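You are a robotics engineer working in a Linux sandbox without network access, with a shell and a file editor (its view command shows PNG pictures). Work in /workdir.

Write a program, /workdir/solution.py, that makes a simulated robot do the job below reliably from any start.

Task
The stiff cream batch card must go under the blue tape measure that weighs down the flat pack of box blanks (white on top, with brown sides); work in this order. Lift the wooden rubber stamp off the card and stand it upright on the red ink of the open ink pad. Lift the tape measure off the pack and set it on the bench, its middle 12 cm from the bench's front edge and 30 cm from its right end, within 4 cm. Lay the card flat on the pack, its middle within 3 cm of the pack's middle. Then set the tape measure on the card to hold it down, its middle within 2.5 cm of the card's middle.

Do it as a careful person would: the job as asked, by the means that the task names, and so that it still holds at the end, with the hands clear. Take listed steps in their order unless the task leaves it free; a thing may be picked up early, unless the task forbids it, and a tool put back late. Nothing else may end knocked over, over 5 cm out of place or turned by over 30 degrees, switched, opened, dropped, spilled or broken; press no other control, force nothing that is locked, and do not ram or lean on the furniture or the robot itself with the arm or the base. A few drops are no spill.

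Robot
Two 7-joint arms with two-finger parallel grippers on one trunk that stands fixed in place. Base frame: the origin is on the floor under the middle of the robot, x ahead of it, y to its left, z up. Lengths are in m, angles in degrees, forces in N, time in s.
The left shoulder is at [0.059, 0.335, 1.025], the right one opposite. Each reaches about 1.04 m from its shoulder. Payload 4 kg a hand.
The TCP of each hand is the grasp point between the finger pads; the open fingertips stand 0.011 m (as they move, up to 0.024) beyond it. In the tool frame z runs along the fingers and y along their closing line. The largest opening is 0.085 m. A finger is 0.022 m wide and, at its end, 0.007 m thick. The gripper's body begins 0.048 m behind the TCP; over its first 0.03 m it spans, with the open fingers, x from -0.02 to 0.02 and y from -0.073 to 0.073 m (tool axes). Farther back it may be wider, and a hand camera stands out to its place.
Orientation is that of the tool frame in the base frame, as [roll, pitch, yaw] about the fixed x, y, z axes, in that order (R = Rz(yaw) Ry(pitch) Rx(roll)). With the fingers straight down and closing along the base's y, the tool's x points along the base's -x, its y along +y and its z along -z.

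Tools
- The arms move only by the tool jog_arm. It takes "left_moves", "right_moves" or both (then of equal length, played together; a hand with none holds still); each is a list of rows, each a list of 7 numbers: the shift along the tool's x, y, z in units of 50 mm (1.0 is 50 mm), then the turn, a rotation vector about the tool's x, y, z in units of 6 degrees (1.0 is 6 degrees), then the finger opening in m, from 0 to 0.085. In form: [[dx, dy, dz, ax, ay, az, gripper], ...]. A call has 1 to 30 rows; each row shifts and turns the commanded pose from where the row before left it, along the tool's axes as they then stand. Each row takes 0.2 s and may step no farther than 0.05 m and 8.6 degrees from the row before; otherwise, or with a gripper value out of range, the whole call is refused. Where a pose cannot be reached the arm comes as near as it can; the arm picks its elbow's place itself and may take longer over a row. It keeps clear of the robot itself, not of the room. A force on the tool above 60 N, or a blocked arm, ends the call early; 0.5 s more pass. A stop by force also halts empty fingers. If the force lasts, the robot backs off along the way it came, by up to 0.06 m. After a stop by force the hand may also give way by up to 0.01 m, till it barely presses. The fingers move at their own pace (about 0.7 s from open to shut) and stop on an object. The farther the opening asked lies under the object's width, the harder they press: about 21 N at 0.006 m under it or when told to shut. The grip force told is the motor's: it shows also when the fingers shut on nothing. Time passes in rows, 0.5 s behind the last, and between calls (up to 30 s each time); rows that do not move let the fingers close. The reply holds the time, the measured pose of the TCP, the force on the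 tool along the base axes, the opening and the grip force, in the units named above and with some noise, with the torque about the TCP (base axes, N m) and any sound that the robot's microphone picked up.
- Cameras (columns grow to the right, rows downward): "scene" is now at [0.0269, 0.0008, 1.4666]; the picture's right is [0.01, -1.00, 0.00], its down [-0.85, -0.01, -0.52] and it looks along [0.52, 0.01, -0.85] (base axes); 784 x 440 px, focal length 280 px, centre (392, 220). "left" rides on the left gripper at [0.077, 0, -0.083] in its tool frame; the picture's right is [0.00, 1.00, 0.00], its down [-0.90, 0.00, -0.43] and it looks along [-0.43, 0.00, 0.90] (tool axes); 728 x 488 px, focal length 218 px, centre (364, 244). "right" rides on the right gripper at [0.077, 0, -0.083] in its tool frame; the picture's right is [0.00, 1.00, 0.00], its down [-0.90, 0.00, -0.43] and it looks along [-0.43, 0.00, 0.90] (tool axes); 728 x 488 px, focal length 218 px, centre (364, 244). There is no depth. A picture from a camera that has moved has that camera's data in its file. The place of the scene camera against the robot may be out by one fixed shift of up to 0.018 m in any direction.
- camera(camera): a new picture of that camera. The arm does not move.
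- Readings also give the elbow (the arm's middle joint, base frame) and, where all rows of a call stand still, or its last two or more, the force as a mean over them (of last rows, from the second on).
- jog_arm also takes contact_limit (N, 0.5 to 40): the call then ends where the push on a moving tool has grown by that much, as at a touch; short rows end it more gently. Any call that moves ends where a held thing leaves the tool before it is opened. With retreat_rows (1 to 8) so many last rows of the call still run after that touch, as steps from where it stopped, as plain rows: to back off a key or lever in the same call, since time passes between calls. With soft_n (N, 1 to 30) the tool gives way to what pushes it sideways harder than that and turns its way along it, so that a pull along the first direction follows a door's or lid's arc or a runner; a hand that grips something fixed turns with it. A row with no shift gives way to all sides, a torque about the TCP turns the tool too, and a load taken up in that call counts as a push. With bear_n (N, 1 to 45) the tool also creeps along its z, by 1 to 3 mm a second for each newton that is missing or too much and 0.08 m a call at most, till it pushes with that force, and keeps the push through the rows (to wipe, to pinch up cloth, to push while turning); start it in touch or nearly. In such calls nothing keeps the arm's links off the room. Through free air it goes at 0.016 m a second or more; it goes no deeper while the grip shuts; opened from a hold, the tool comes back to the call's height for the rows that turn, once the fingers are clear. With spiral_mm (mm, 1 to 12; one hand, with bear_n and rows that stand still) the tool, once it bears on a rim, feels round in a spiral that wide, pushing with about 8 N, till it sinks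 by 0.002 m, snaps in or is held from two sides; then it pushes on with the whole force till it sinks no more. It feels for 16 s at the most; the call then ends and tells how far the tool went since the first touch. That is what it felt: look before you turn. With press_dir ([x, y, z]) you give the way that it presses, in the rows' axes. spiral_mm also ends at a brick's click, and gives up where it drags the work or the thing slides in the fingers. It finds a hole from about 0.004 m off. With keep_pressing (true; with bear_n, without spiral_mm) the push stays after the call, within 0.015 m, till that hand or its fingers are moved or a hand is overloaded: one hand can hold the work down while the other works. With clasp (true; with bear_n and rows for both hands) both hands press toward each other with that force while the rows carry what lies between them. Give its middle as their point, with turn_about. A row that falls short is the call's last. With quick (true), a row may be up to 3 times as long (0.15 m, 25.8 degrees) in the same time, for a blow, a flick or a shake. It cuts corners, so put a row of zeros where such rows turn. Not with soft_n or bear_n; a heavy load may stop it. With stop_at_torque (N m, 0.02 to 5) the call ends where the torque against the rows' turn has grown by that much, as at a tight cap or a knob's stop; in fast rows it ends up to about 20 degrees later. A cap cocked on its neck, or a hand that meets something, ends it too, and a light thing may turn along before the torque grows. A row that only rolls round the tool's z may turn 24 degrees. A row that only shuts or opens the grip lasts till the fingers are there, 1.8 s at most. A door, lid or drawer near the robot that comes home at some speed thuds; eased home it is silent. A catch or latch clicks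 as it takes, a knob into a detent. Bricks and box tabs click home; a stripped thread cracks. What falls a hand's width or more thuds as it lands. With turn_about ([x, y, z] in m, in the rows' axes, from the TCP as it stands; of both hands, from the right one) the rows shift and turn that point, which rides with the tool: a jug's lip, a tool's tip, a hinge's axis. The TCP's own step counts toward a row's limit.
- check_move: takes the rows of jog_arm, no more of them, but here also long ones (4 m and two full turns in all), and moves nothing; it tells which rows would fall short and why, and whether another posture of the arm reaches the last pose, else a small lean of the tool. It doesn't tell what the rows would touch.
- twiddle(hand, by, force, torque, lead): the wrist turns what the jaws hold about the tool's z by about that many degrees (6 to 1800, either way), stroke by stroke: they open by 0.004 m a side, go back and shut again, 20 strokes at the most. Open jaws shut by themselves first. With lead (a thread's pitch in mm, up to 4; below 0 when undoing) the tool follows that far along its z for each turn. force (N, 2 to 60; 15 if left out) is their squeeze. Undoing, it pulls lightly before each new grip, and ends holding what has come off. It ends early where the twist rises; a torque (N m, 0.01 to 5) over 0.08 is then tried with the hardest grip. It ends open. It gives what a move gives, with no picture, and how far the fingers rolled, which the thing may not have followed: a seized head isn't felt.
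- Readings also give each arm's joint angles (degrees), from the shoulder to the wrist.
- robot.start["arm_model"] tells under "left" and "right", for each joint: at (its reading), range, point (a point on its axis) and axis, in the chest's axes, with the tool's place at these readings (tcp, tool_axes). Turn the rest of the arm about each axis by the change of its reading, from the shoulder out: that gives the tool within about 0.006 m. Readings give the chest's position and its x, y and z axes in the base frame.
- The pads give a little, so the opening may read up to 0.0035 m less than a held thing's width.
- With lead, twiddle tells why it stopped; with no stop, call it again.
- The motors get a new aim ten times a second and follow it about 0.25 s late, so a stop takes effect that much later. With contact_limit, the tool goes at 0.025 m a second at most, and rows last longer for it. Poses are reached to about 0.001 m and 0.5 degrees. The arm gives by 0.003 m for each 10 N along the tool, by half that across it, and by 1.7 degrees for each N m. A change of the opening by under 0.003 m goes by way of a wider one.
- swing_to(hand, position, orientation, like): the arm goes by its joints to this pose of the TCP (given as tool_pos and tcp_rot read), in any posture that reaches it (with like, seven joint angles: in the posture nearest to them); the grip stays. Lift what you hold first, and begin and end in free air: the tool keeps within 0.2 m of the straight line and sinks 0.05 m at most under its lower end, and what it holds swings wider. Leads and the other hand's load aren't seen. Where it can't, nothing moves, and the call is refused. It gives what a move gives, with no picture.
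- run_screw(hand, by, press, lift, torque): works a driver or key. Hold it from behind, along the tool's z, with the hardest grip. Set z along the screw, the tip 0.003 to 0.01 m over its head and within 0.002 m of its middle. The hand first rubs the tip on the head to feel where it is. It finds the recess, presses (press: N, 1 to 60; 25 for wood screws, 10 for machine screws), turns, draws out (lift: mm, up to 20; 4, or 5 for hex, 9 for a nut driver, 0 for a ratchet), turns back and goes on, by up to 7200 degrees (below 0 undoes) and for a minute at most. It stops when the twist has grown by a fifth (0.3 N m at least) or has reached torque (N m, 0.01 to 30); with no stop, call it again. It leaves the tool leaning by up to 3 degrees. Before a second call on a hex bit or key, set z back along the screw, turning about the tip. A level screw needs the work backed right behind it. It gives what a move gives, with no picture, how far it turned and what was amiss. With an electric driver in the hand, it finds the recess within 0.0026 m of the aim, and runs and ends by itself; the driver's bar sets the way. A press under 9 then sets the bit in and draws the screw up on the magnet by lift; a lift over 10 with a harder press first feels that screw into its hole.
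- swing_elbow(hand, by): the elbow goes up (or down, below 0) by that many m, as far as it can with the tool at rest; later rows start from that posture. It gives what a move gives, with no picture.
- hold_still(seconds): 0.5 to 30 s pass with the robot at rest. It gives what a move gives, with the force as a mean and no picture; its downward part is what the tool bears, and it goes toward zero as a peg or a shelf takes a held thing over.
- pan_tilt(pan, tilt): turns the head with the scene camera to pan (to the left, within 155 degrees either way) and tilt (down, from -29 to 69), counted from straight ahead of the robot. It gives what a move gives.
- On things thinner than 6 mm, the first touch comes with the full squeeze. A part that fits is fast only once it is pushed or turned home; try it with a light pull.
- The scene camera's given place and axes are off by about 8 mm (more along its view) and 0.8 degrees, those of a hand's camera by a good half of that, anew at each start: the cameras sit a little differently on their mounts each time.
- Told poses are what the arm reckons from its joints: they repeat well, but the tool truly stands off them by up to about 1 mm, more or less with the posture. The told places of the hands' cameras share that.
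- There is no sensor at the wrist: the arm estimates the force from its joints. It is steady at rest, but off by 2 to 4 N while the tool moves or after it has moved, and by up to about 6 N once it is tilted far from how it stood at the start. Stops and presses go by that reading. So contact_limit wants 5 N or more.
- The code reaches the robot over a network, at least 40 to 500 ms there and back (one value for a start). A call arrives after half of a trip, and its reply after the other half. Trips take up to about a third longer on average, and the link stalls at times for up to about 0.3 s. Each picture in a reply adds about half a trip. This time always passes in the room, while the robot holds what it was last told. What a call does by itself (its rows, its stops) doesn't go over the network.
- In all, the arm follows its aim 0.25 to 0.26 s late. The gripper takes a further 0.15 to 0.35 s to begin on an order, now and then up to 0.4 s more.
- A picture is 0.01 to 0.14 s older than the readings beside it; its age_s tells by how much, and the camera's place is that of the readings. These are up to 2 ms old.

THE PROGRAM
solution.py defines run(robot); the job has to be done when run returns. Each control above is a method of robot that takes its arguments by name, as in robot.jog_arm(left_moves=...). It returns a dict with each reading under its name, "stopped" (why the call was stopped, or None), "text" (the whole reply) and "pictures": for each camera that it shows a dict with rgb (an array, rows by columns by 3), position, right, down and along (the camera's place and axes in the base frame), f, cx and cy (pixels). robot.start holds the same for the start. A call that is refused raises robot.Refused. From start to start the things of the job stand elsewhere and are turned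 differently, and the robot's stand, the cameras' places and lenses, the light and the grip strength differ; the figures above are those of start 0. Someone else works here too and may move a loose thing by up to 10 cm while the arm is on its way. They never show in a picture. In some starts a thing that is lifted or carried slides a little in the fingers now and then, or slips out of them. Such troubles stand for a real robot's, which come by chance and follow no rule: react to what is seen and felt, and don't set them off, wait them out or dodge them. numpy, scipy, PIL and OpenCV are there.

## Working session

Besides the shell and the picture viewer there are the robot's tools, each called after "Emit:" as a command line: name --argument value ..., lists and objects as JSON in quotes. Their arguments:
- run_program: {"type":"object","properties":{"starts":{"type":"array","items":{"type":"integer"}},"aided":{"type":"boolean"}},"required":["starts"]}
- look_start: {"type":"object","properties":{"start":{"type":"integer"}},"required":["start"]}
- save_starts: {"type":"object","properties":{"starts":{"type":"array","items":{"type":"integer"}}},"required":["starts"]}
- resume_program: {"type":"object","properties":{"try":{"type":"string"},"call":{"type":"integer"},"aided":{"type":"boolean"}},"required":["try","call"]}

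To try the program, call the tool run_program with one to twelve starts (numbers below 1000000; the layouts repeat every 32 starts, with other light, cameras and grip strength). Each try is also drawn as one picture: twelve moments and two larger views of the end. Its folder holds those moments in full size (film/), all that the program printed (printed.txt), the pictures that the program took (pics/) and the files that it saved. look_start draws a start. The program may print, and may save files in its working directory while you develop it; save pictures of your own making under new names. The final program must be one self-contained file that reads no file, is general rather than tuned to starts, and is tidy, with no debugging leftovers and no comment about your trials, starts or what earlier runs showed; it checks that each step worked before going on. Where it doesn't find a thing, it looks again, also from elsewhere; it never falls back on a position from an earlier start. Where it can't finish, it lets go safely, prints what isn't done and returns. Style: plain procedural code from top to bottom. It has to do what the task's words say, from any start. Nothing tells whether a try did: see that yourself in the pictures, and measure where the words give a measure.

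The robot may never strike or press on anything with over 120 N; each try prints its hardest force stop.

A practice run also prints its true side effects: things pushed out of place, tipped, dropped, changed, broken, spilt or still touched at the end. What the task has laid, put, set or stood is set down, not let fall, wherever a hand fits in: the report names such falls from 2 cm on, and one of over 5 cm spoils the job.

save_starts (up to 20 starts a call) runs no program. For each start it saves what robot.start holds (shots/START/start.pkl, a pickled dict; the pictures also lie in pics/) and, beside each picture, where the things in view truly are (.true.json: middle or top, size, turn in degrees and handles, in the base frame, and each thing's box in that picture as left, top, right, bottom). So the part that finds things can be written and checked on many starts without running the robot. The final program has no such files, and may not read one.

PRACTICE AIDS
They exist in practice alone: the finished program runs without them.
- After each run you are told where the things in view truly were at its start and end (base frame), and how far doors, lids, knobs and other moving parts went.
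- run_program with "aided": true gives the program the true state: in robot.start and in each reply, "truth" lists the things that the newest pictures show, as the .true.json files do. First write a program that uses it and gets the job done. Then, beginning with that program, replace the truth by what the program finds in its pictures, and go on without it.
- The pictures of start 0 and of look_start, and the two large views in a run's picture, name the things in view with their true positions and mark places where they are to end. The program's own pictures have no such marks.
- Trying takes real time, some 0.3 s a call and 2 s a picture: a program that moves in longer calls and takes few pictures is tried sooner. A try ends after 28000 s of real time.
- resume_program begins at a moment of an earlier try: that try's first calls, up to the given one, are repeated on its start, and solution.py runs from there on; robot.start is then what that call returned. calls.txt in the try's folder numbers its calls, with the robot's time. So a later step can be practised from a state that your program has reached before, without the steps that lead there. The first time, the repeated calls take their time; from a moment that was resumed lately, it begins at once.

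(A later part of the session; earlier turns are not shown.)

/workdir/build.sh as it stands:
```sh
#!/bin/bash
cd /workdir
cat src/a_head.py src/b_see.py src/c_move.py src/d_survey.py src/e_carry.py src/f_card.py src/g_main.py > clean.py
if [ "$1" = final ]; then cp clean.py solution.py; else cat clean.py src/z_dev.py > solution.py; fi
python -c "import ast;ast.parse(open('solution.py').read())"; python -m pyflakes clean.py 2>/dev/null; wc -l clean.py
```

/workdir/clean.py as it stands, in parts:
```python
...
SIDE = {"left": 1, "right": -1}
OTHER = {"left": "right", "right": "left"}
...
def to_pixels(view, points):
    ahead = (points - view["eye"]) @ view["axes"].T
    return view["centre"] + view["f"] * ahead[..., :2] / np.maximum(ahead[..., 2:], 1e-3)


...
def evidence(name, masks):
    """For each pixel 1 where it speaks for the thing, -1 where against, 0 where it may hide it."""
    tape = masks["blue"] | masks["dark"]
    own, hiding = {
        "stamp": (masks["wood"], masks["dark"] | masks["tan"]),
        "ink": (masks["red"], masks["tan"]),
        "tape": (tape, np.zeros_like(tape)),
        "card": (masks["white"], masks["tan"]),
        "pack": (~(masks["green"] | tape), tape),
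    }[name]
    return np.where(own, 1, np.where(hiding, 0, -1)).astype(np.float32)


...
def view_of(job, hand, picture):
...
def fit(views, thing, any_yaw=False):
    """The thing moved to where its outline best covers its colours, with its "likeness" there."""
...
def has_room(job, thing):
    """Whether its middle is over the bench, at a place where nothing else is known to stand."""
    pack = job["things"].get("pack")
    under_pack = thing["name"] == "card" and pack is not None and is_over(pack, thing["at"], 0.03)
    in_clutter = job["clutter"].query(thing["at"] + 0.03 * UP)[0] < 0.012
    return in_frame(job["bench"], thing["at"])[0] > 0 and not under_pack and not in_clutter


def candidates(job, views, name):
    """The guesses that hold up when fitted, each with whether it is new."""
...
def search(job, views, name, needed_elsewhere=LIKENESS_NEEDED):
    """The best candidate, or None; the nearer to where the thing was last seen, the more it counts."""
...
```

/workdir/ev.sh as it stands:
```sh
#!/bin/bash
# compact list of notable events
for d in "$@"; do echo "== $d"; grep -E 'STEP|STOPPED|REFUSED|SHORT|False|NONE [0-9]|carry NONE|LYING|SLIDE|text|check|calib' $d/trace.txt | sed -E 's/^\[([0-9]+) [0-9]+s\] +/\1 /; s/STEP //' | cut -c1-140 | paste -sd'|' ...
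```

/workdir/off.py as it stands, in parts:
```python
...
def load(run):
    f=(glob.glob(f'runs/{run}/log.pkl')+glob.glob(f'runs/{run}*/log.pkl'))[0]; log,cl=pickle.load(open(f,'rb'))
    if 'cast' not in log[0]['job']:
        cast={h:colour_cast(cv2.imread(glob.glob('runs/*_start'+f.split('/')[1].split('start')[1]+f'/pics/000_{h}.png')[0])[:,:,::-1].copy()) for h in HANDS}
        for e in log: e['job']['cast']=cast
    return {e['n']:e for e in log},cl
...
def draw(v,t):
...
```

View /workdir/view/f511.png

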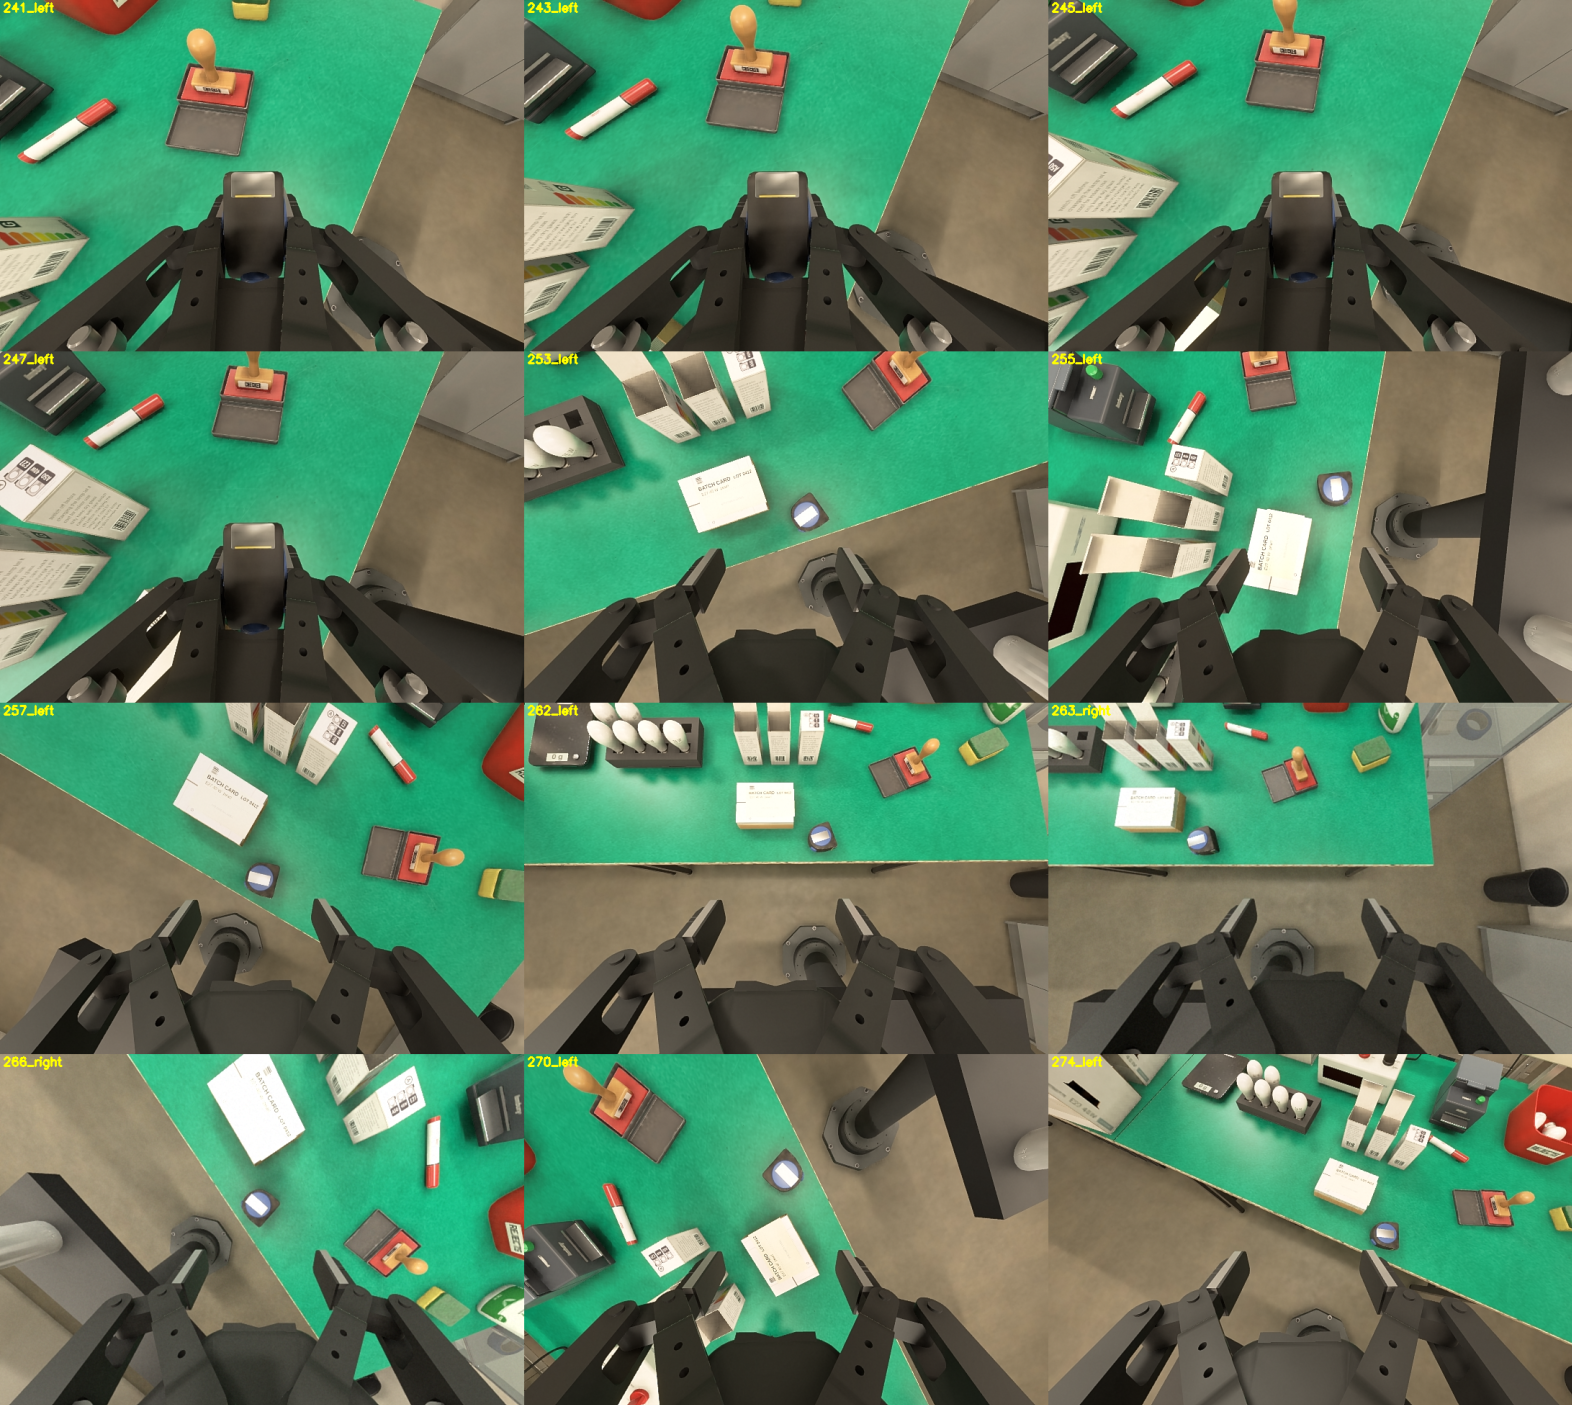

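```bash
cd /workdir && ./build.sh && cat src/c_move.py
```

```text
1475 clean.py
# ---------------------------------------------------------------- moving

def tcp_of(job, hand):
    return np.array(job["readings"][hand + "_tool_pos"])


def wrist_offset(hand, tcp, attitude):
    return tcp - HAND_LENGTH * tool_axes(attitude)[:, 2] - SHOULDER[hand]


def within_reach(hand, tcp, attitude):
    """The TCP drawn towards the shoulder as far as the arm's length calls for."""
    offset = wrist_offset(hand, tcp, attitude)
    level = np.linalg.norm(offset[:2])
    spare = np.sqrt(max((ARM_REACH - 0.005) ** 2 - offset[2] ** 2, 0.0)) - level
    return tcp + min(spare, 0.0) * np.array([*offset[:2], 0.0]) / level


def steps_along(job, hand, path, step, turn):
    """Short steps from where the hand is through a path of (TCP, attitude) pairs."""
    poses = [(tcp_of(job, hand), job["attitude"][hand])]
    for tcp, attitude in path:
        from_tcp, from_attitude = poses[-1]
        count = int(max(np.linalg.norm(tcp - from_tcp) / step, np.linalg.norm(attitude - from_attitude) / turn)) + 1
        poses += list(zip(np.linspace(from_tcp, tcp, count + 1), np.linspace(from_attitude, attitude, count + 1)))[1:]
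    return poses


def rows_of(poses, opening):
    rows = []
    for (tcp, attitude), (next_tcp, next_attitude) in zip(poses, poses[1:]):
        axes = tool_axes(attitude)
        turn = Rotation.from_matrix(axes.T @ tool_axes(next_attitude)).as_rotvec(degrees=True)
        rows.append([*((next_tcp - tcp) @ axes / 0.05).tolist(), *(turn / 6).tolist(), float(opening)])
    return rows


def play(job, hand, poses, **options):
    """Jog through the poses. Returns why the robot stopped early, or None."""
    rows = rows_of(poses, job["opening"][hand])
    for first in range(0, len(rows), 30):
        part = rows[first:first + 30]
        job["readings"] = job["robot"].jog_arm(**{hand + "_moves": part}, **options)
        midway_yaw = poses[first + len(part) // 2][1][0]
        job["attitude"][hand] = attitude_of(tool_pose(job["readings"], hand)[1], midway_yaw)
        if job["readings"]["stopped"]:
            return job["readings"]["stopped"]
    return None


def move(job, hand, tcp, attitude=None, step=0.03, turn=6.0, **options):
    attitude = job["attitude"][hand] if attitude is None else np.array(attitude, float)
    return play(job, hand, steps_along(job, hand, [(tcp, attitude)], step, turn), **options)


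def is_at(job, hand, tcp, attitude, tolerance=0.004):
    return (np.linalg.norm(tcp_of(job, hand) - tcp) < tolerance
            and np.abs(job["attitude"][hand] - attitude).max() < 3)


def can_follow(job, hand, path):
    poses = steps_along(job, hand, path, 0.2, 40.0)
    try:
        reply = job["robot"].check_move(**{hand + "_moves": rows_of(poses, job["opening"][hand])})
    except job["robot"].Refused:
        return False
    return "every row is in reach" in reply["text"]


def set_fingers(job, hand, opening):
    """Open or shut the fingers and return how far apart they then are."""
    job["opening"][hand] = opening
    play(job, hand, [(tcp_of(job, hand), job["attitude"][hand])] * 6)
    return job["readings"][hand + "_gripper_width"]


def route(job, hand, tcp, attitude):
    """A path to the pose that stays above what stands on the bench."""
    clear = job["bench"]["at"][2] + 0.19
    ends = [(tcp_of(job, hand), job["attitude"][hand]), (tcp, np.array(attitude, float))]
    if distance(ends[0][0], tcp) < 0.04 and np.abs(ends[0][1] - ends[1][1]).max() < 20:
        return ends[1:]
    raised = [(within_reach(hand, point + max(clear - point[2], 0.0) * UP, angles), angles) for point, angles in ends]
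    return raised + ends[1:]


def travel(job, hand, tcp, attitude):
    """Take the empty hand to a pose. Returns whether it got there."""
    poses = steps_along(job, hand, route(job, hand, tcp, attitude), 0.036, 7.5)
    poses[1:-1] = [(within_reach(hand, point, angles), angles) for point, angles in poses[1:-1]]
    steps = steps_along(job, hand, poses[1:], 0.048, 8.4)
    if play(job, hand, steps) is None and not is_at(job, hand, tcp, attitude, 0.002):
        move(job, hand, tcp, attitude)
    return is_at(job, hand, tcp, attitude)


def swing(job, hand, tcp, attitude, posture):
    """Go by the joints, in the posture nearest to the one given. Returns whether the hand got there."""
    angles = Rotation.from_matrix(tool_axes(attitude)).as_euler("xyz", degrees=True)
    try:
        job["readings"] = job["robot"].swing_to(hand=hand, position=tcp.tolist(), orientation=angles.tolist(),
                                                like=list(posture))
    except job["robot"].Refused:
        return False
    job["attitude"][hand] = attitude_of(tool_pose(job["readings"], hand)[1], attitude[0])
    return is_at(job, hand, tcp, attitude, 0.01)


def facing(hand, bearing, lean):
    """The attitude with the fingers leaning towards a bearing and the camera above them."""
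    return np.array([bearing + 180.0 * SIDE[hand], -lean, 0.0])


def bearing_to(hand, point):
    offset = point - SHOULDER[hand]
    return np.degrees(np.arctan2(offset[1], offset[0]))


def easy_attitude(hand, tcp, axes):
    """The attitude of these tool axes, with its yaw in the range that the wrist can roll through."""
    return attitude_of(axes, bearing_to(hand, tcp) + 170 * SIDE[hand])


def backed_off(point, attitude, gap):
    return point - gap * tool_axes(attitude)[:, 2]


def is_contorted(job, hand):
    """Whether the hand lies on its side or the wrist has flipped over, which leaves it little room to turn."""
    joints = job["readings"][hand + "_joint angles"]
    return abs(job["attitude"][hand][2]) > 45 or joints[5] < 0 or abs(joints[4]) > 120


def stand_by(job, hand):
    """Park the hand high on its own side, where its camera watches the other hand's work."""
    post = np.array([0.47, 0.42 * SIDE[hand], job["bench"]["at"][2] + 0.3])
    attitude = facing(hand, -40 * SIDE[hand], 40)
    job["opening"][hand] = 0.085
    if abs(job["attitude"][hand][2]) < 45 and not is_at(job, hand, post, attitude, 0.02):
        travel(job, hand, post, attitude)
    if is_contorted(job, hand) or not is_at(job, hand, post, attitude, 0.02):
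        if tcp_of(job, hand)[2] < post[2] - 0.13:
            move(job, hand, np.array([*tcp_of(job, hand)[:2], post[2] - 0.1]))
        swing(job, hand, post, attitude, PARKED_POSTURE)


# ---------------------------------------------------------------- choosing how to move

MOST_COST = 8.0                     # a dearer way would brush against something


def crowding(job, poses, balls, handled=None):
    """A cost for how near the balls, which ride with the tool, come to the bench and to what stands on it."""
    tcps, attitudes = (np.array(column) for column in zip(*poses))
    centres = tcps[:, None] + balls[:, :3] @ tool_axes(attitudes).transpose(0, 2, 1)
    gaps = [gap_to(thing, centres) for name, thing in job["things"].items() if name not in (handled, "card")]
    gaps += [centres[..., 2] - job["bench"]["at"][2] + 0.008]
    gaps += [job["clutter"].query(centres, distance_upper_bound=0.07)[0]]
    return 60 * np.maximum(0.015 + balls[:, 3] - np.min(gaps, axis=1), 0.0).sum()


def strain(hand, poses):
    """A cost for how far the poses stretch the arm, roll the wrist and lean the hand."""
    wrists = np.array([wrist_offset(hand, tcp, attitude) for tcp, attitude in poses])
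    yaws, pitches, rolls = np.transpose([attitude for _, attitude in poses])
    reach = np.linalg.norm(wrists, axis=1).max()
    roll = np.abs(yaws - np.degrees(np.arctan2(wrists[:, 1], wrists[:, 0])) - 180 * SIDE[hand]).max()
    if reach > ARM_REACH or np.abs(rolls).max() > 90:
        return np.inf
    return 12 * max(reach - 0.65, 0.0) + (roll / 150) ** 2 + np.abs(pitches).max() / 80


def choose(job, options):
    """The cheapest option whose hand can follow its path, with the other hand parked; or None.

    A way that has been tried before at the same place costs more.
    """
    def cost(option):
        tcp, attitude = option["path"][1]
        return option["cost"] + sum(distance(tcp, tried_tcp) < 0.012 and np.abs(attitude - tried_attitude).max() < 15
                                    for tried_tcp, tried_attitude in job["tried"])

    for option in sorted(options, key=cost)[:40]:
        hand, path = option["hand"], option["path"]
        if option["cost"] < MOST_COST:
            stand_by(job, OTHER[hand])
            if can_follow(job, hand, route(job, hand, *path[0]) + path[1:]):
                job["tried"].append(path[1])
                return option
    return None
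```

Emit:
run_program --starts '[511]' --aided true

```text
start 511: the program ran to its end; ended at 330 s after 215 calls; force stops 0; side effects: none; picture: runs/040_start511/film.png
truly, at the start (base frame, m): rubber stamp middle [0.64, -0.03, 0.82], turned -90.0 degrees; pad top [0.822, -0.17, 0.794], turned 21.0 degrees; tape measure middle [0.7, 0.21, 0.853], turned -90.0 degrees; checking bench top top [0.69, 0.3, 0.78], turned -90.0 degrees; batch card middle [0.64, -0.03, 0.78], turned -90.0 degrees; pack of box blanks middle [0.7, 0.25, 0.8], turned 0.0 degrees; ink pad middle [0.809, -0.136, 0.788], turned 21.0 degrees
truly, at the end (base frame, m): rubber stamp middle [0.818, -0.165, 0.833], turned -157.0 degrees; pad top [0.822, -0.17, 0.794], turned 21.0 degrees; tape measure middle [0.7, 0.233, 0.854], turned -60.0 degrees; checking bench top top [0.69, 0.3, 0.78], turned -90.0 degrees; batch card middle [0.7, 0.235, 0.82], turned -90.0 degrees; pack of box blanks middle [0.7, 0.25, 0.8], turned 0.0 degrees
truly, parts that move: sample box flap turns from 0 (shut) to 150 (open) degrees: -0 at the start, -0 to -0 on the way, -0 at the end; empty bulb box flap turns from 0 (shut) to 150 (open) degrees: 125 at the start, 125 to 125 on the way, 125 at the end; empty bulb box flap turns from 0 (shut) to 150 (open) degrees: 125 at the start, 125 to 125 on the way, 125 at the end; empty bulb box flap turns from 0 (shut) to 150 (open) degrees: 125 at the start, 125 to 125 on the way, 125 at the end; spray bottle trigger turns from 0 (shut) to 20 (open) degrees: -0 at the start, -0 to -0 on the way, -0 at the end; print button slides from 0 (shut) to 4 (open) mm: -0 at the start, -0 to -0 on the way, -0 at the end; voltage dial turns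 from 0 (shut) to 120 (open) degrees: 60 at the start, 60 to 60 on the way, 60 at the end
Done.
6 steps [215 330s] END cpu 34
```

```bash
cd /workdir && ./ev.sh runs/040_start511; cat resume.py | head -40; cat > t40.py <<'EOF'
from off import *
import json
log,cl=load('040_start511')
e=log[max(log)]
job0=dict(pickle.loads(pickle.dumps(e['job'])),readings=e['readings'],clutter=cKDTree(cl))
print(job0['bench'],job0['mount'])
P='runs/039_start511/pics/'
ims=[]
for n in ['253_left','255_left','257_left','262_left','263_right','266_right','270_left','274_left','275_right','279_right','283_left']:
    hand=n.split('_')[1]
    pic=json.load(open(P+n+'.json')); pic['rgb']=cv2.imread(P+n+'.png')[:,:,::-1].copy()
    job=dict(job0,things=dict(job0['things']))
    rd=dict(job['readings']); rd[hand+'_gripper_width']=0.085
    rd[OTHER[hand]+'_tool_pos']=[0,3*SIDE[OTHER[hand]],3]; rd[OTHER[hand]+'_elbow']=[0,3*SIDE[OTHER[hand]],3.2]
    job['readings']=rd
    v=view_of(job,hand,pic)
    g={'name':'tape','at':np.array([0.608,0.101,job['bench']['at'][2]]),'yaw':0.,'lying':True}
    t=fit([v],g,True); t=fit([v],t,True)
    s=search(job,[v],'tape')
    print(n,'fit',t['at'],round(t['yaw']),round(t['likeness'],2),'room',has_room(job,t),'search',s and (s['at'],s['lying'],round(s['likeness'],2)))
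    ims.append(draw(v,t))
while len(ims)%3: ims.append(np.zeros_like(ims[0]))
cv2.imwrite('view/t40.png',np.vstack([np.hstack(ims[i:i+3]) for i in range(0,len(ims),3)]))
EOF
python t40.py
```

```text
== runs/040_start511
18 calib 21 1.0 z 0.7808|18 calib 21 1.0 z 0.7799|18 stand_stamp_on_ink|55 set_tape_aside|67 SLIDE 0.03|106 push_card_to_edge|121 lift_card_onto_pack|143 push_card_onto_pack|158 set_tape_on_card
import sys,pickle,base64,zlib,subprocess,numpy as np
run,call=sys.argv[1],int(sys.argv[2])
subprocess.run(['./build.sh'])
log,clutter=pickle.load(open(f'runs/{run}/log.pkl','rb'))
e=next(e for e in log if e['n']>=call and len(e['job']['things'])==5)
st=dict(e['job'],clutter=np.float16(clutter))
b=base64.b64encode(zlib.compress(pickle.dumps(st))).decode()
body=open(sys.argv[3]).read() if len(sys.argv)>3 else 'def experiment(job):\n    work(job); report(job)\n'
open('solution.py','a').write(f'''
import base64, zlib
{body}
def _run(robot):
    st = pickle.loads(zlib.decompress(base64.b64decode({b!r})))
    job = dict(st, tried=[], robot=robot, readings=robot.start, clutter=cKDTree(np.float64(st["clutter"])))
    job["attitude"] = {{h: easy_attitude(h, *tool_pose(robot.start, h)) for h in HANDS}}
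    job["opening"] = {{h: round(robot.start[h + "_gripper_width"], 3) for h in HANDS}}
    _D['job'] = job; _D['n'] = {call}
    experiment(job)
''')
{'at': array([ 0.548, -0.551,  0.78 ]), 'yaw': np.float64(-0.022641650638956293)} {'left': array([ 0.005,  0.005,  0.001,  0.005, -0.003, -0.01 ]), 'right': array([ 0.001,  0.006, -0.006, -0.002,  0.002,  0.   ])}
253_left fit [0.608 0.101 0.78 ] 198 0.31 room True search None
255_left fit [0.607 0.102 0.78 ] 199 0.32 room True search None
257_left fit [0.608 0.101 0.78 ] 198 0.38 room True search None
262_left fit [0.608 0.101 0.78 ] 195 0.37 room True search None
263_right fit [0.606 0.101 0.78 ] 202 0.43 room True search None
266_right fit [0.608 0.102 0.78 ] 198 0.35 room True search None
270_left fit [0.608 0.102 0.78 ] 197 0.27 room True search None
274_left fit [0.605 0.102 0.78 ] 201 0.34 room True search None
275_right fit [0.606 0.101 0.78 ] 200 0.35 room True search None
279_right fit [0.608 0.102 0.78 ] 198 0.36 room True search None
283_left fit [0.608 0.102 0.78 ] 197 0.28 room True search None
```

View /workdir/view/t40.png

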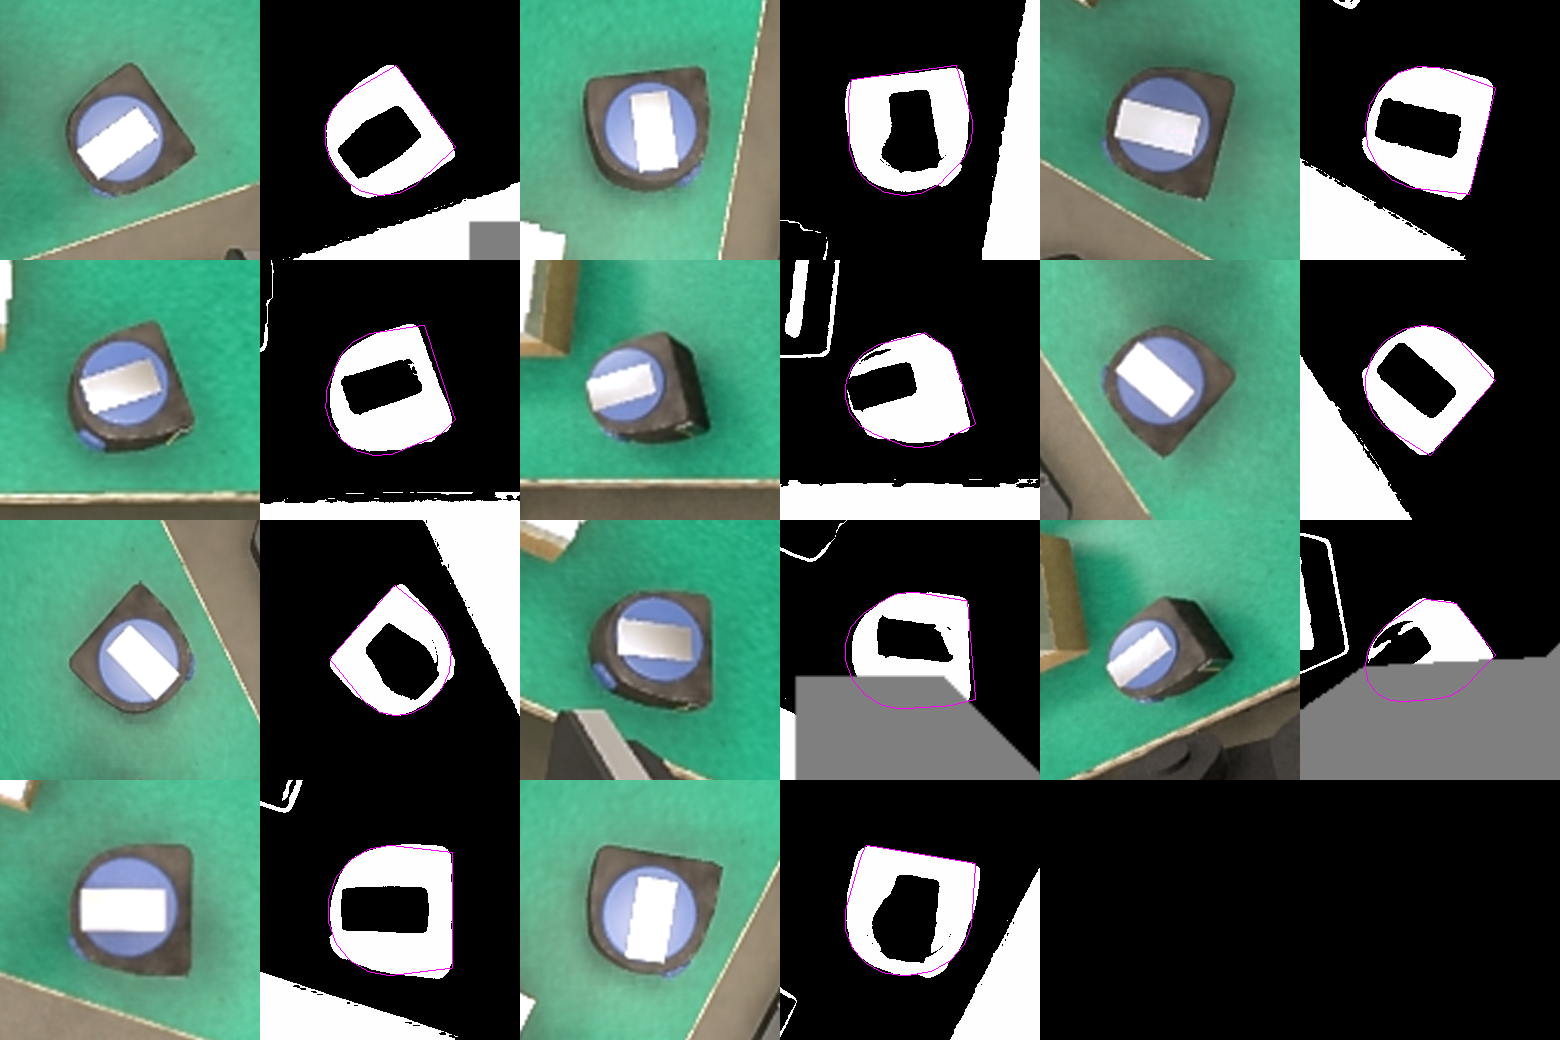

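```bash
cd /workdir && cp clean.py clean_v2.py && python - <<'EOF'
p='src/b_see.py'; s=open(p).read()
old='''    tape = masks["blue"] | masks["dark"]
'''
new='''    face = cv2.morphologyEx(np.uint8(masks["blue"]), cv2.MORPH_CLOSE, np.ones((55, 55), np.uint8))
    tape = (face > 0) | masks["dark"]           # the face includes the shiny clip across it
'''
assert s.count(old)==1
open(p,'w').write(s.replace(old,new))
EOF
./build.sh && python t40.py; for f in t25.py t30.py t36.py t38.py; do echo "--- $f"; head -30 $f; done; nproc; ls runs | cut -c1-3 | uniq -c | tail -14
```

```text
1476 clean.py
{'at': array([ 0.548, -0.551,  0.78 ]), 'yaw': np.float64(-0.022641650638956293)} {'left': array([ 0.005,  0.005,  0.001,  0.005, -0.003, -0.01 ]), 'right': array([ 0.001,  0.006, -0.006, -0.002,  0.002,  0.   ])}
253_left fit [0.608 0.101 0.78 ] 198 0.87 room True search (array([0.61 , 0.099, 0.78 ]), True, 0.8)
255_left fit [0.607 0.102 0.78 ] 199 0.6 room True search None
257_left fit [0.608 0.101 0.78 ] 198 0.85 room True search (array([0.611, 0.099, 0.78 ]), True, 0.78)
262_left fit [0.608 0.101 0.78 ] 195 0.82 room True search (array([0.603, 0.1  , 0.78 ]), False, 0.71)
263_right fit [0.606 0.101 0.78 ] 202 0.77 room True search (array([0.606, 0.1  , 0.78 ]), True, 0.77)
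266_right fit [0.608 0.102 0.78 ] 198 0.83 room True search (array([0.611, 0.1  , 0.78 ]), True, 0.74)
270_left fit [0.608 0.102 0.78 ] 197 0.86 room True search (array([0.61, 0.1 , 0.78]), True, 0.78)
274_left fit [0.605 0.102 0.78 ] 201 0.8 room True search None
275_right fit [0.606 0.101 0.78 ] 200 0.65 room True search None
279_right fit [0.608 0.102 0.78 ] 198 0.87 room True search (array([0.61, 0.1 , 0.78]), True, 0.82)
283_left fit [0.608 0.102 0.78 ] 197 0.41 room True search None
--- t25.py
from off import *
log,_=load(sys.argv[1]); es=list(log.values()); ims=[]
for a,b in zip(es[0:6:2],es[1:6:2]):
    job,va=at(a); _,vb=at(b); views=[va,vb]; job['things']={}
    bench=find_bench(views,0.78); print(a['n'],bench and (bench['at'],round(bench['yaw'],1)),round(va['level'],2),round(vb['level'],2))
    if bench:
        job['bench']=bench
        for name in ('pack','ink','card'):
            t=seen_by_both(job,views,name); print('  ',name,err(t,b),[[err(t,b) for t,_ in candidates(job,[v],name)] for v in views])
            if t: job['things'][name]=t
    ims.append(np.hstack([cv2.resize(v['rgb'][:,:,::-1],None,fx=0.75,fy=0.75,interpolation=cv2.INTER_AREA)[:260] for v in views]))
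cv2.imwrite('view/m.png',np.vstack(ims))
--- t30.py
from off import *
log,_=load(sys.argv[1]); ns=list(map(int,sys.argv[2:])); ims=[]
last=[e for e in log.values() if e['n']>max(ns)][0]
job,_=at(last)
tr=last['truth']['tape measure']; print(tr)
t={'name':'tape','at':np.array([*tr['centre'][:2],job['bench']['at'][2]+0.04]),'yaw':90.,'lying':False}
views=[]
for n in ns:
    e=log[n]; j=dict(job,readings=e['readings']); v=view_of(j,e['hand'],dict(e['picture'],rgb=cv2.imdecode(e['picture']['rgb'],1))); views.append(v)
    f=fit([v],t); print(n,v['hand'],round(v['level'],2),err(f,e),round(likeness([p for p in [cut_out(v,'tape',parts_of(t))] if p],t),2))
    ims.append(draw(v,t))
print(err(fit(views,t),last))
print(likely_places(views,job['bench'],'tape',0.04+0.047))
while len(ims)%2: ims.append(np.zeros_like(ims[0]))
cv2.imwrite('view/m.png',np.vstack([np.hstack(ims[i:i+2]) for i in range(0,len(ims),2)]))
--- t36.py
from off import *
import clean
from multiprocessing import Pool
cv2.setNumThreads(1)
V={'old':((.008,.008,.008,.014,.014,.014),1),'z20':((.008,.008,.02,.014,.014,.014),1),'z20x2':((.008,.008,.02,.014,.014,.014),2),'z40x2':((.008,.008,.04,.014,.014,.014),2),'oldx2':((.008,.008,.008,.014,.014,.014),2)}
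def cen(tr): return np.array(tr.get('centre',tr.get('top')))
def one(run):
    log,_=load(run); es=list(log.values())
    k=next((i for i,e in enumerate(es) if len(e['job']['things'])==5),None)
    if k!=8: return []
    out=[]; base=[at(e)[1] for e in es[:8]]
    later=[e for e in es[8:] if 0.06<e['readings'][e['hand']+'_gripper_width']]; later=later[::max(len(later)//10,1)]
    lv=[at(e) for e in later]
    for name,(play,its) in V.items():
        clean.MOUNT_PLAY=play; job=at(es[7])[0]; views=base; things=job['things']
        for it in range(its):
            fits=[(v,fit([v],things[n])) for v in views for n in ('card','pack','ink')]
            s=[(v,t['name'],to_pixels(v,t['at']+SIZE[t['name']][2]*UP)) for v,t in fits if t['likeness']>LIKENESS_SURE]
            ag=adjust_cameras(job,s); views=[mounted(v,job['mount'][v['hand']]) for v in views]
        errs=[]
        for e,(j,v) in zip(later,lv):
            v=mounted(v,job['mount'][v['hand']]); dz=(job['bench']['at'][2]-j['bench']['at'][2])*UP
            for n,th in j['things'].items():
                tr=e['truth'].get(N[n])
                if not tr or distance(th['at'],cen(tr))>0.012 or not is_in_view(v,th): continue
                if n=='card' and card_is_lifted(j) or np.linalg.norm(v['eye']-th['at'])>0.5: continue
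                f=fit([v],dict(th,at=th['at']+dz)); errs.append((distance(f['at'],cen(tr)),f['likeness']))
        errs=np.array(errs)
        out.append((run,name,len(s),ag,job['bench']['at'][2]-0.78,job['mount']['left'][2],job['mount']['right'][2],errs[:,0].mean(),errs[:,0].max(),errs[:,1].mean()))
    return out
--- t38.py
from off import *
log,_=load('037_start268'); job,v=at(log[224]); _,w=at(log[222]); good=job['things']['pack']
for views in ([v],[w],[v,w]):
    print([ (err(t,log[224]),n) for t,n in candidates(job,views,'pack')], 'old', round(likeness([p for p in (cut_out(x,'pack',parts_of(good)) for x in views) if p],good),2), err(fit(views,good),log[224]))
ims=[np.hstack([cv2.resize((x['rgb'][:,:,::-1]*(0.5+0.5*x['seen'][...,None])).astype(np.uint8),(388,260),interpolation=cv2.INTER_AREA),draw(x,good)]) for x in (w,v)]
cv2.imwrite('view/m.png',np.vstack(ims))
2
      1 021
      1 022
      1 023
      1 024
      1 025
     12 026
     12 027
     12 028
      1 029
     10 036
     10 037
     12 038
     12 039
      1 040
```

View /workdir/view/t40.png

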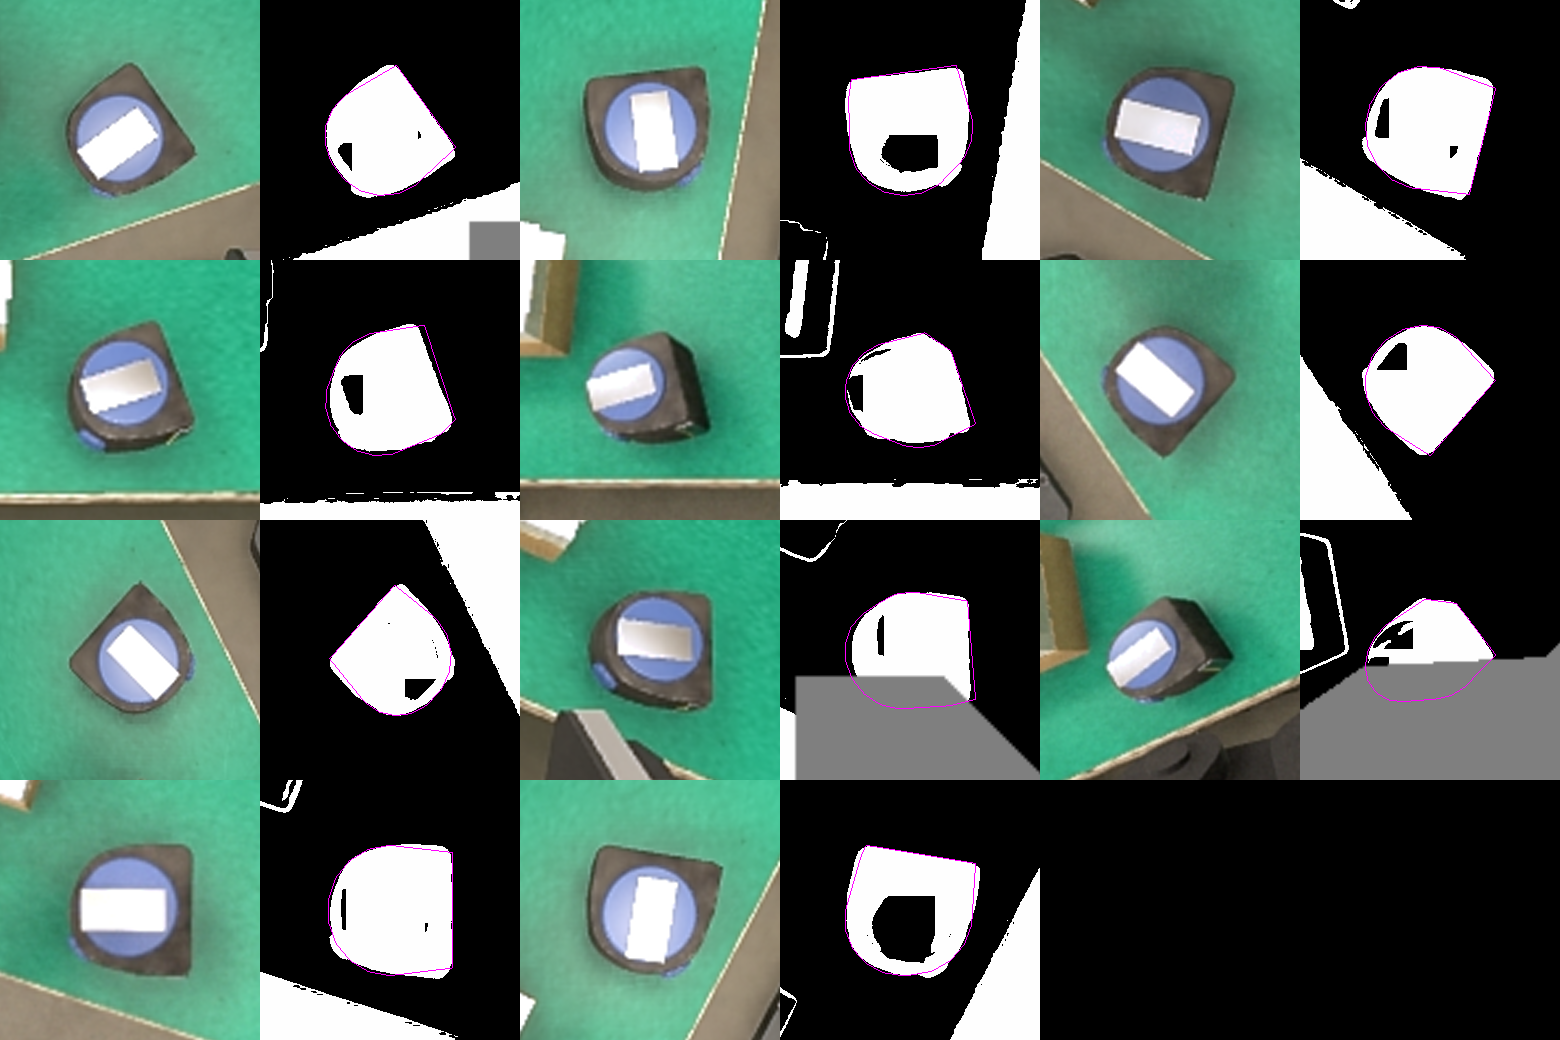

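```bash
cd /workdir && cat > t41.py <<'EOF'
from off import *
import json
log,cl=load('040_start511')
e=log[max(log)]
job0=dict(pickle.loads(pickle.dumps(e['job'])),readings=e['readings'],clutter=cKDTree(cl))
P='runs/039_start511/pics/'
def get(n):
    hand=n.split('_')[1]
    pic=json.load(open(P+n+'.json')); pic['rgb']=cv2.imread(P+n+'.png')[:,:,::-1].copy()
    job=dict(job0,things=dict(job0['things']))
    job['things']['tape']=dict(job['things']['tape'],at=np.array([0.66,0.12,0.8]))
    rd=dict(job['readings']); rd[hand+'_gripper_width']=0.085
    rd[OTHER[hand]+'_tool_pos']=[0,3*SIDE[OTHER[hand]],3]; rd[OTHER[hand]+'_elbow']=[0,3*SIDE[OTHER[hand]],3.2]
    job['readings']=rd
    return job,view_of(job,hand,pic)
NS=['253_left','255_left','257_left','262_left','263_right','266_right','270_left','274_left','275_right','279_right','283_left']
if __name__=='__main__':
  for n in NS:
    job,v=get(n); t0=time.time()
    c=[(np.round((t['at']-[0.608,0.101,0.78])*1000).astype(int).tolist(),'L' if t['lying'] else 'U',round(t['yaw']%360),round(t['likeness'],2),new) for t,new in candidates(job,[v],'tape')]
    print(n,round(time.time()-t0,1),c)
  job,v=get('283_left'); px=np.int32(to_pixels(v,np.array([0.608,0.101,0.812])))
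  hsv=cv2.cvtColor(np.float32(v['rgb']/255),cv2.COLOR_RGB2HSV)
  for dy in (-8,0,8): print([tuple(np.round(hsv[px[1]+dy,px[0]+dx].astype(float),2).tolist()) for dx in (-16,-13,-10,0,10,13)])
EOF
python t41.py
```

```text
253_left 0.2 [([2, 0, 0], 'U', 165, 0.53, False), ([2, 0, 0], 'U', 165, 0.53, True), ([2, -2, 0], 'L', 100, 0.8, True)]
255_left 0.2 [([3, -3, 0], 'L', 98, 0.53, True)]
257_left 0.2 [([3, -2, 0], 'L', 99, 0.78, True)]
262_left 0.2 [([-3, -3, 0], 'U', 21, 0.61, False), ([-5, -1, 0], 'U', 30, 0.71, True), ([3, -3, 0], 'L', 98, 0.68, True)]
263_right 0.2 [([-5, -17, 0], 'U', 137, 0.66, False), ([-3, -18, 0], 'U', 9, 0.71, True), ([-2, -1, 0], 'L', 203, 0.77, True)]
266_right 0.2 [([3, -4, 0], 'U', 177, 0.56, False), ([3, -4, 0], 'U', 358, 0.56, True), ([3, -1, 0], 'L', 98, 0.74, True)]
270_left 0.2 [([4, -10, 0], 'U', 17, 0.67, True), ([2, -1, 0], 'L', 99, 0.78, True)]
274_left 0.2 [([-8, 3, 0], 'U', 30, 0.65, False)]
275_right 0.2 [([-6, -21, 0], 'U', 141, 0.54, False)]
279_right 0.2 [([3, -10, 0], 'U', 197, 0.68, False), ([3, -10, 0], 'U', 16, 0.68, True), ([2, -1, 0], 'L', 98, 0.82, True)]
283_left 0.2 []
[(228.39, 0.23, 0.52), (227.08, 0.28, 0.9), (226.78, 0.26, 0.9), (0.0, 0.0, 1.0), (229.09, 0.14, 0.91), (226.96, 0.31, 0.87)]
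[(226.23, 0.25, 0.94), (228.46, 0.22, 0.93), (229.33, 0.19, 0.94), (0.0, 0.0, 1.0), (227.06, 0.22, 0.89), (225.45, 0.29, 0.9)]
[(227.31, 0.26, 0.8), (228.98, 0.2, 0.95), (232.68, 0.17, 0.96), (0.0, 0.0, 1.0), (228.0, 0.24, 0.92), (226.15, 0.28, 0.9)]
```

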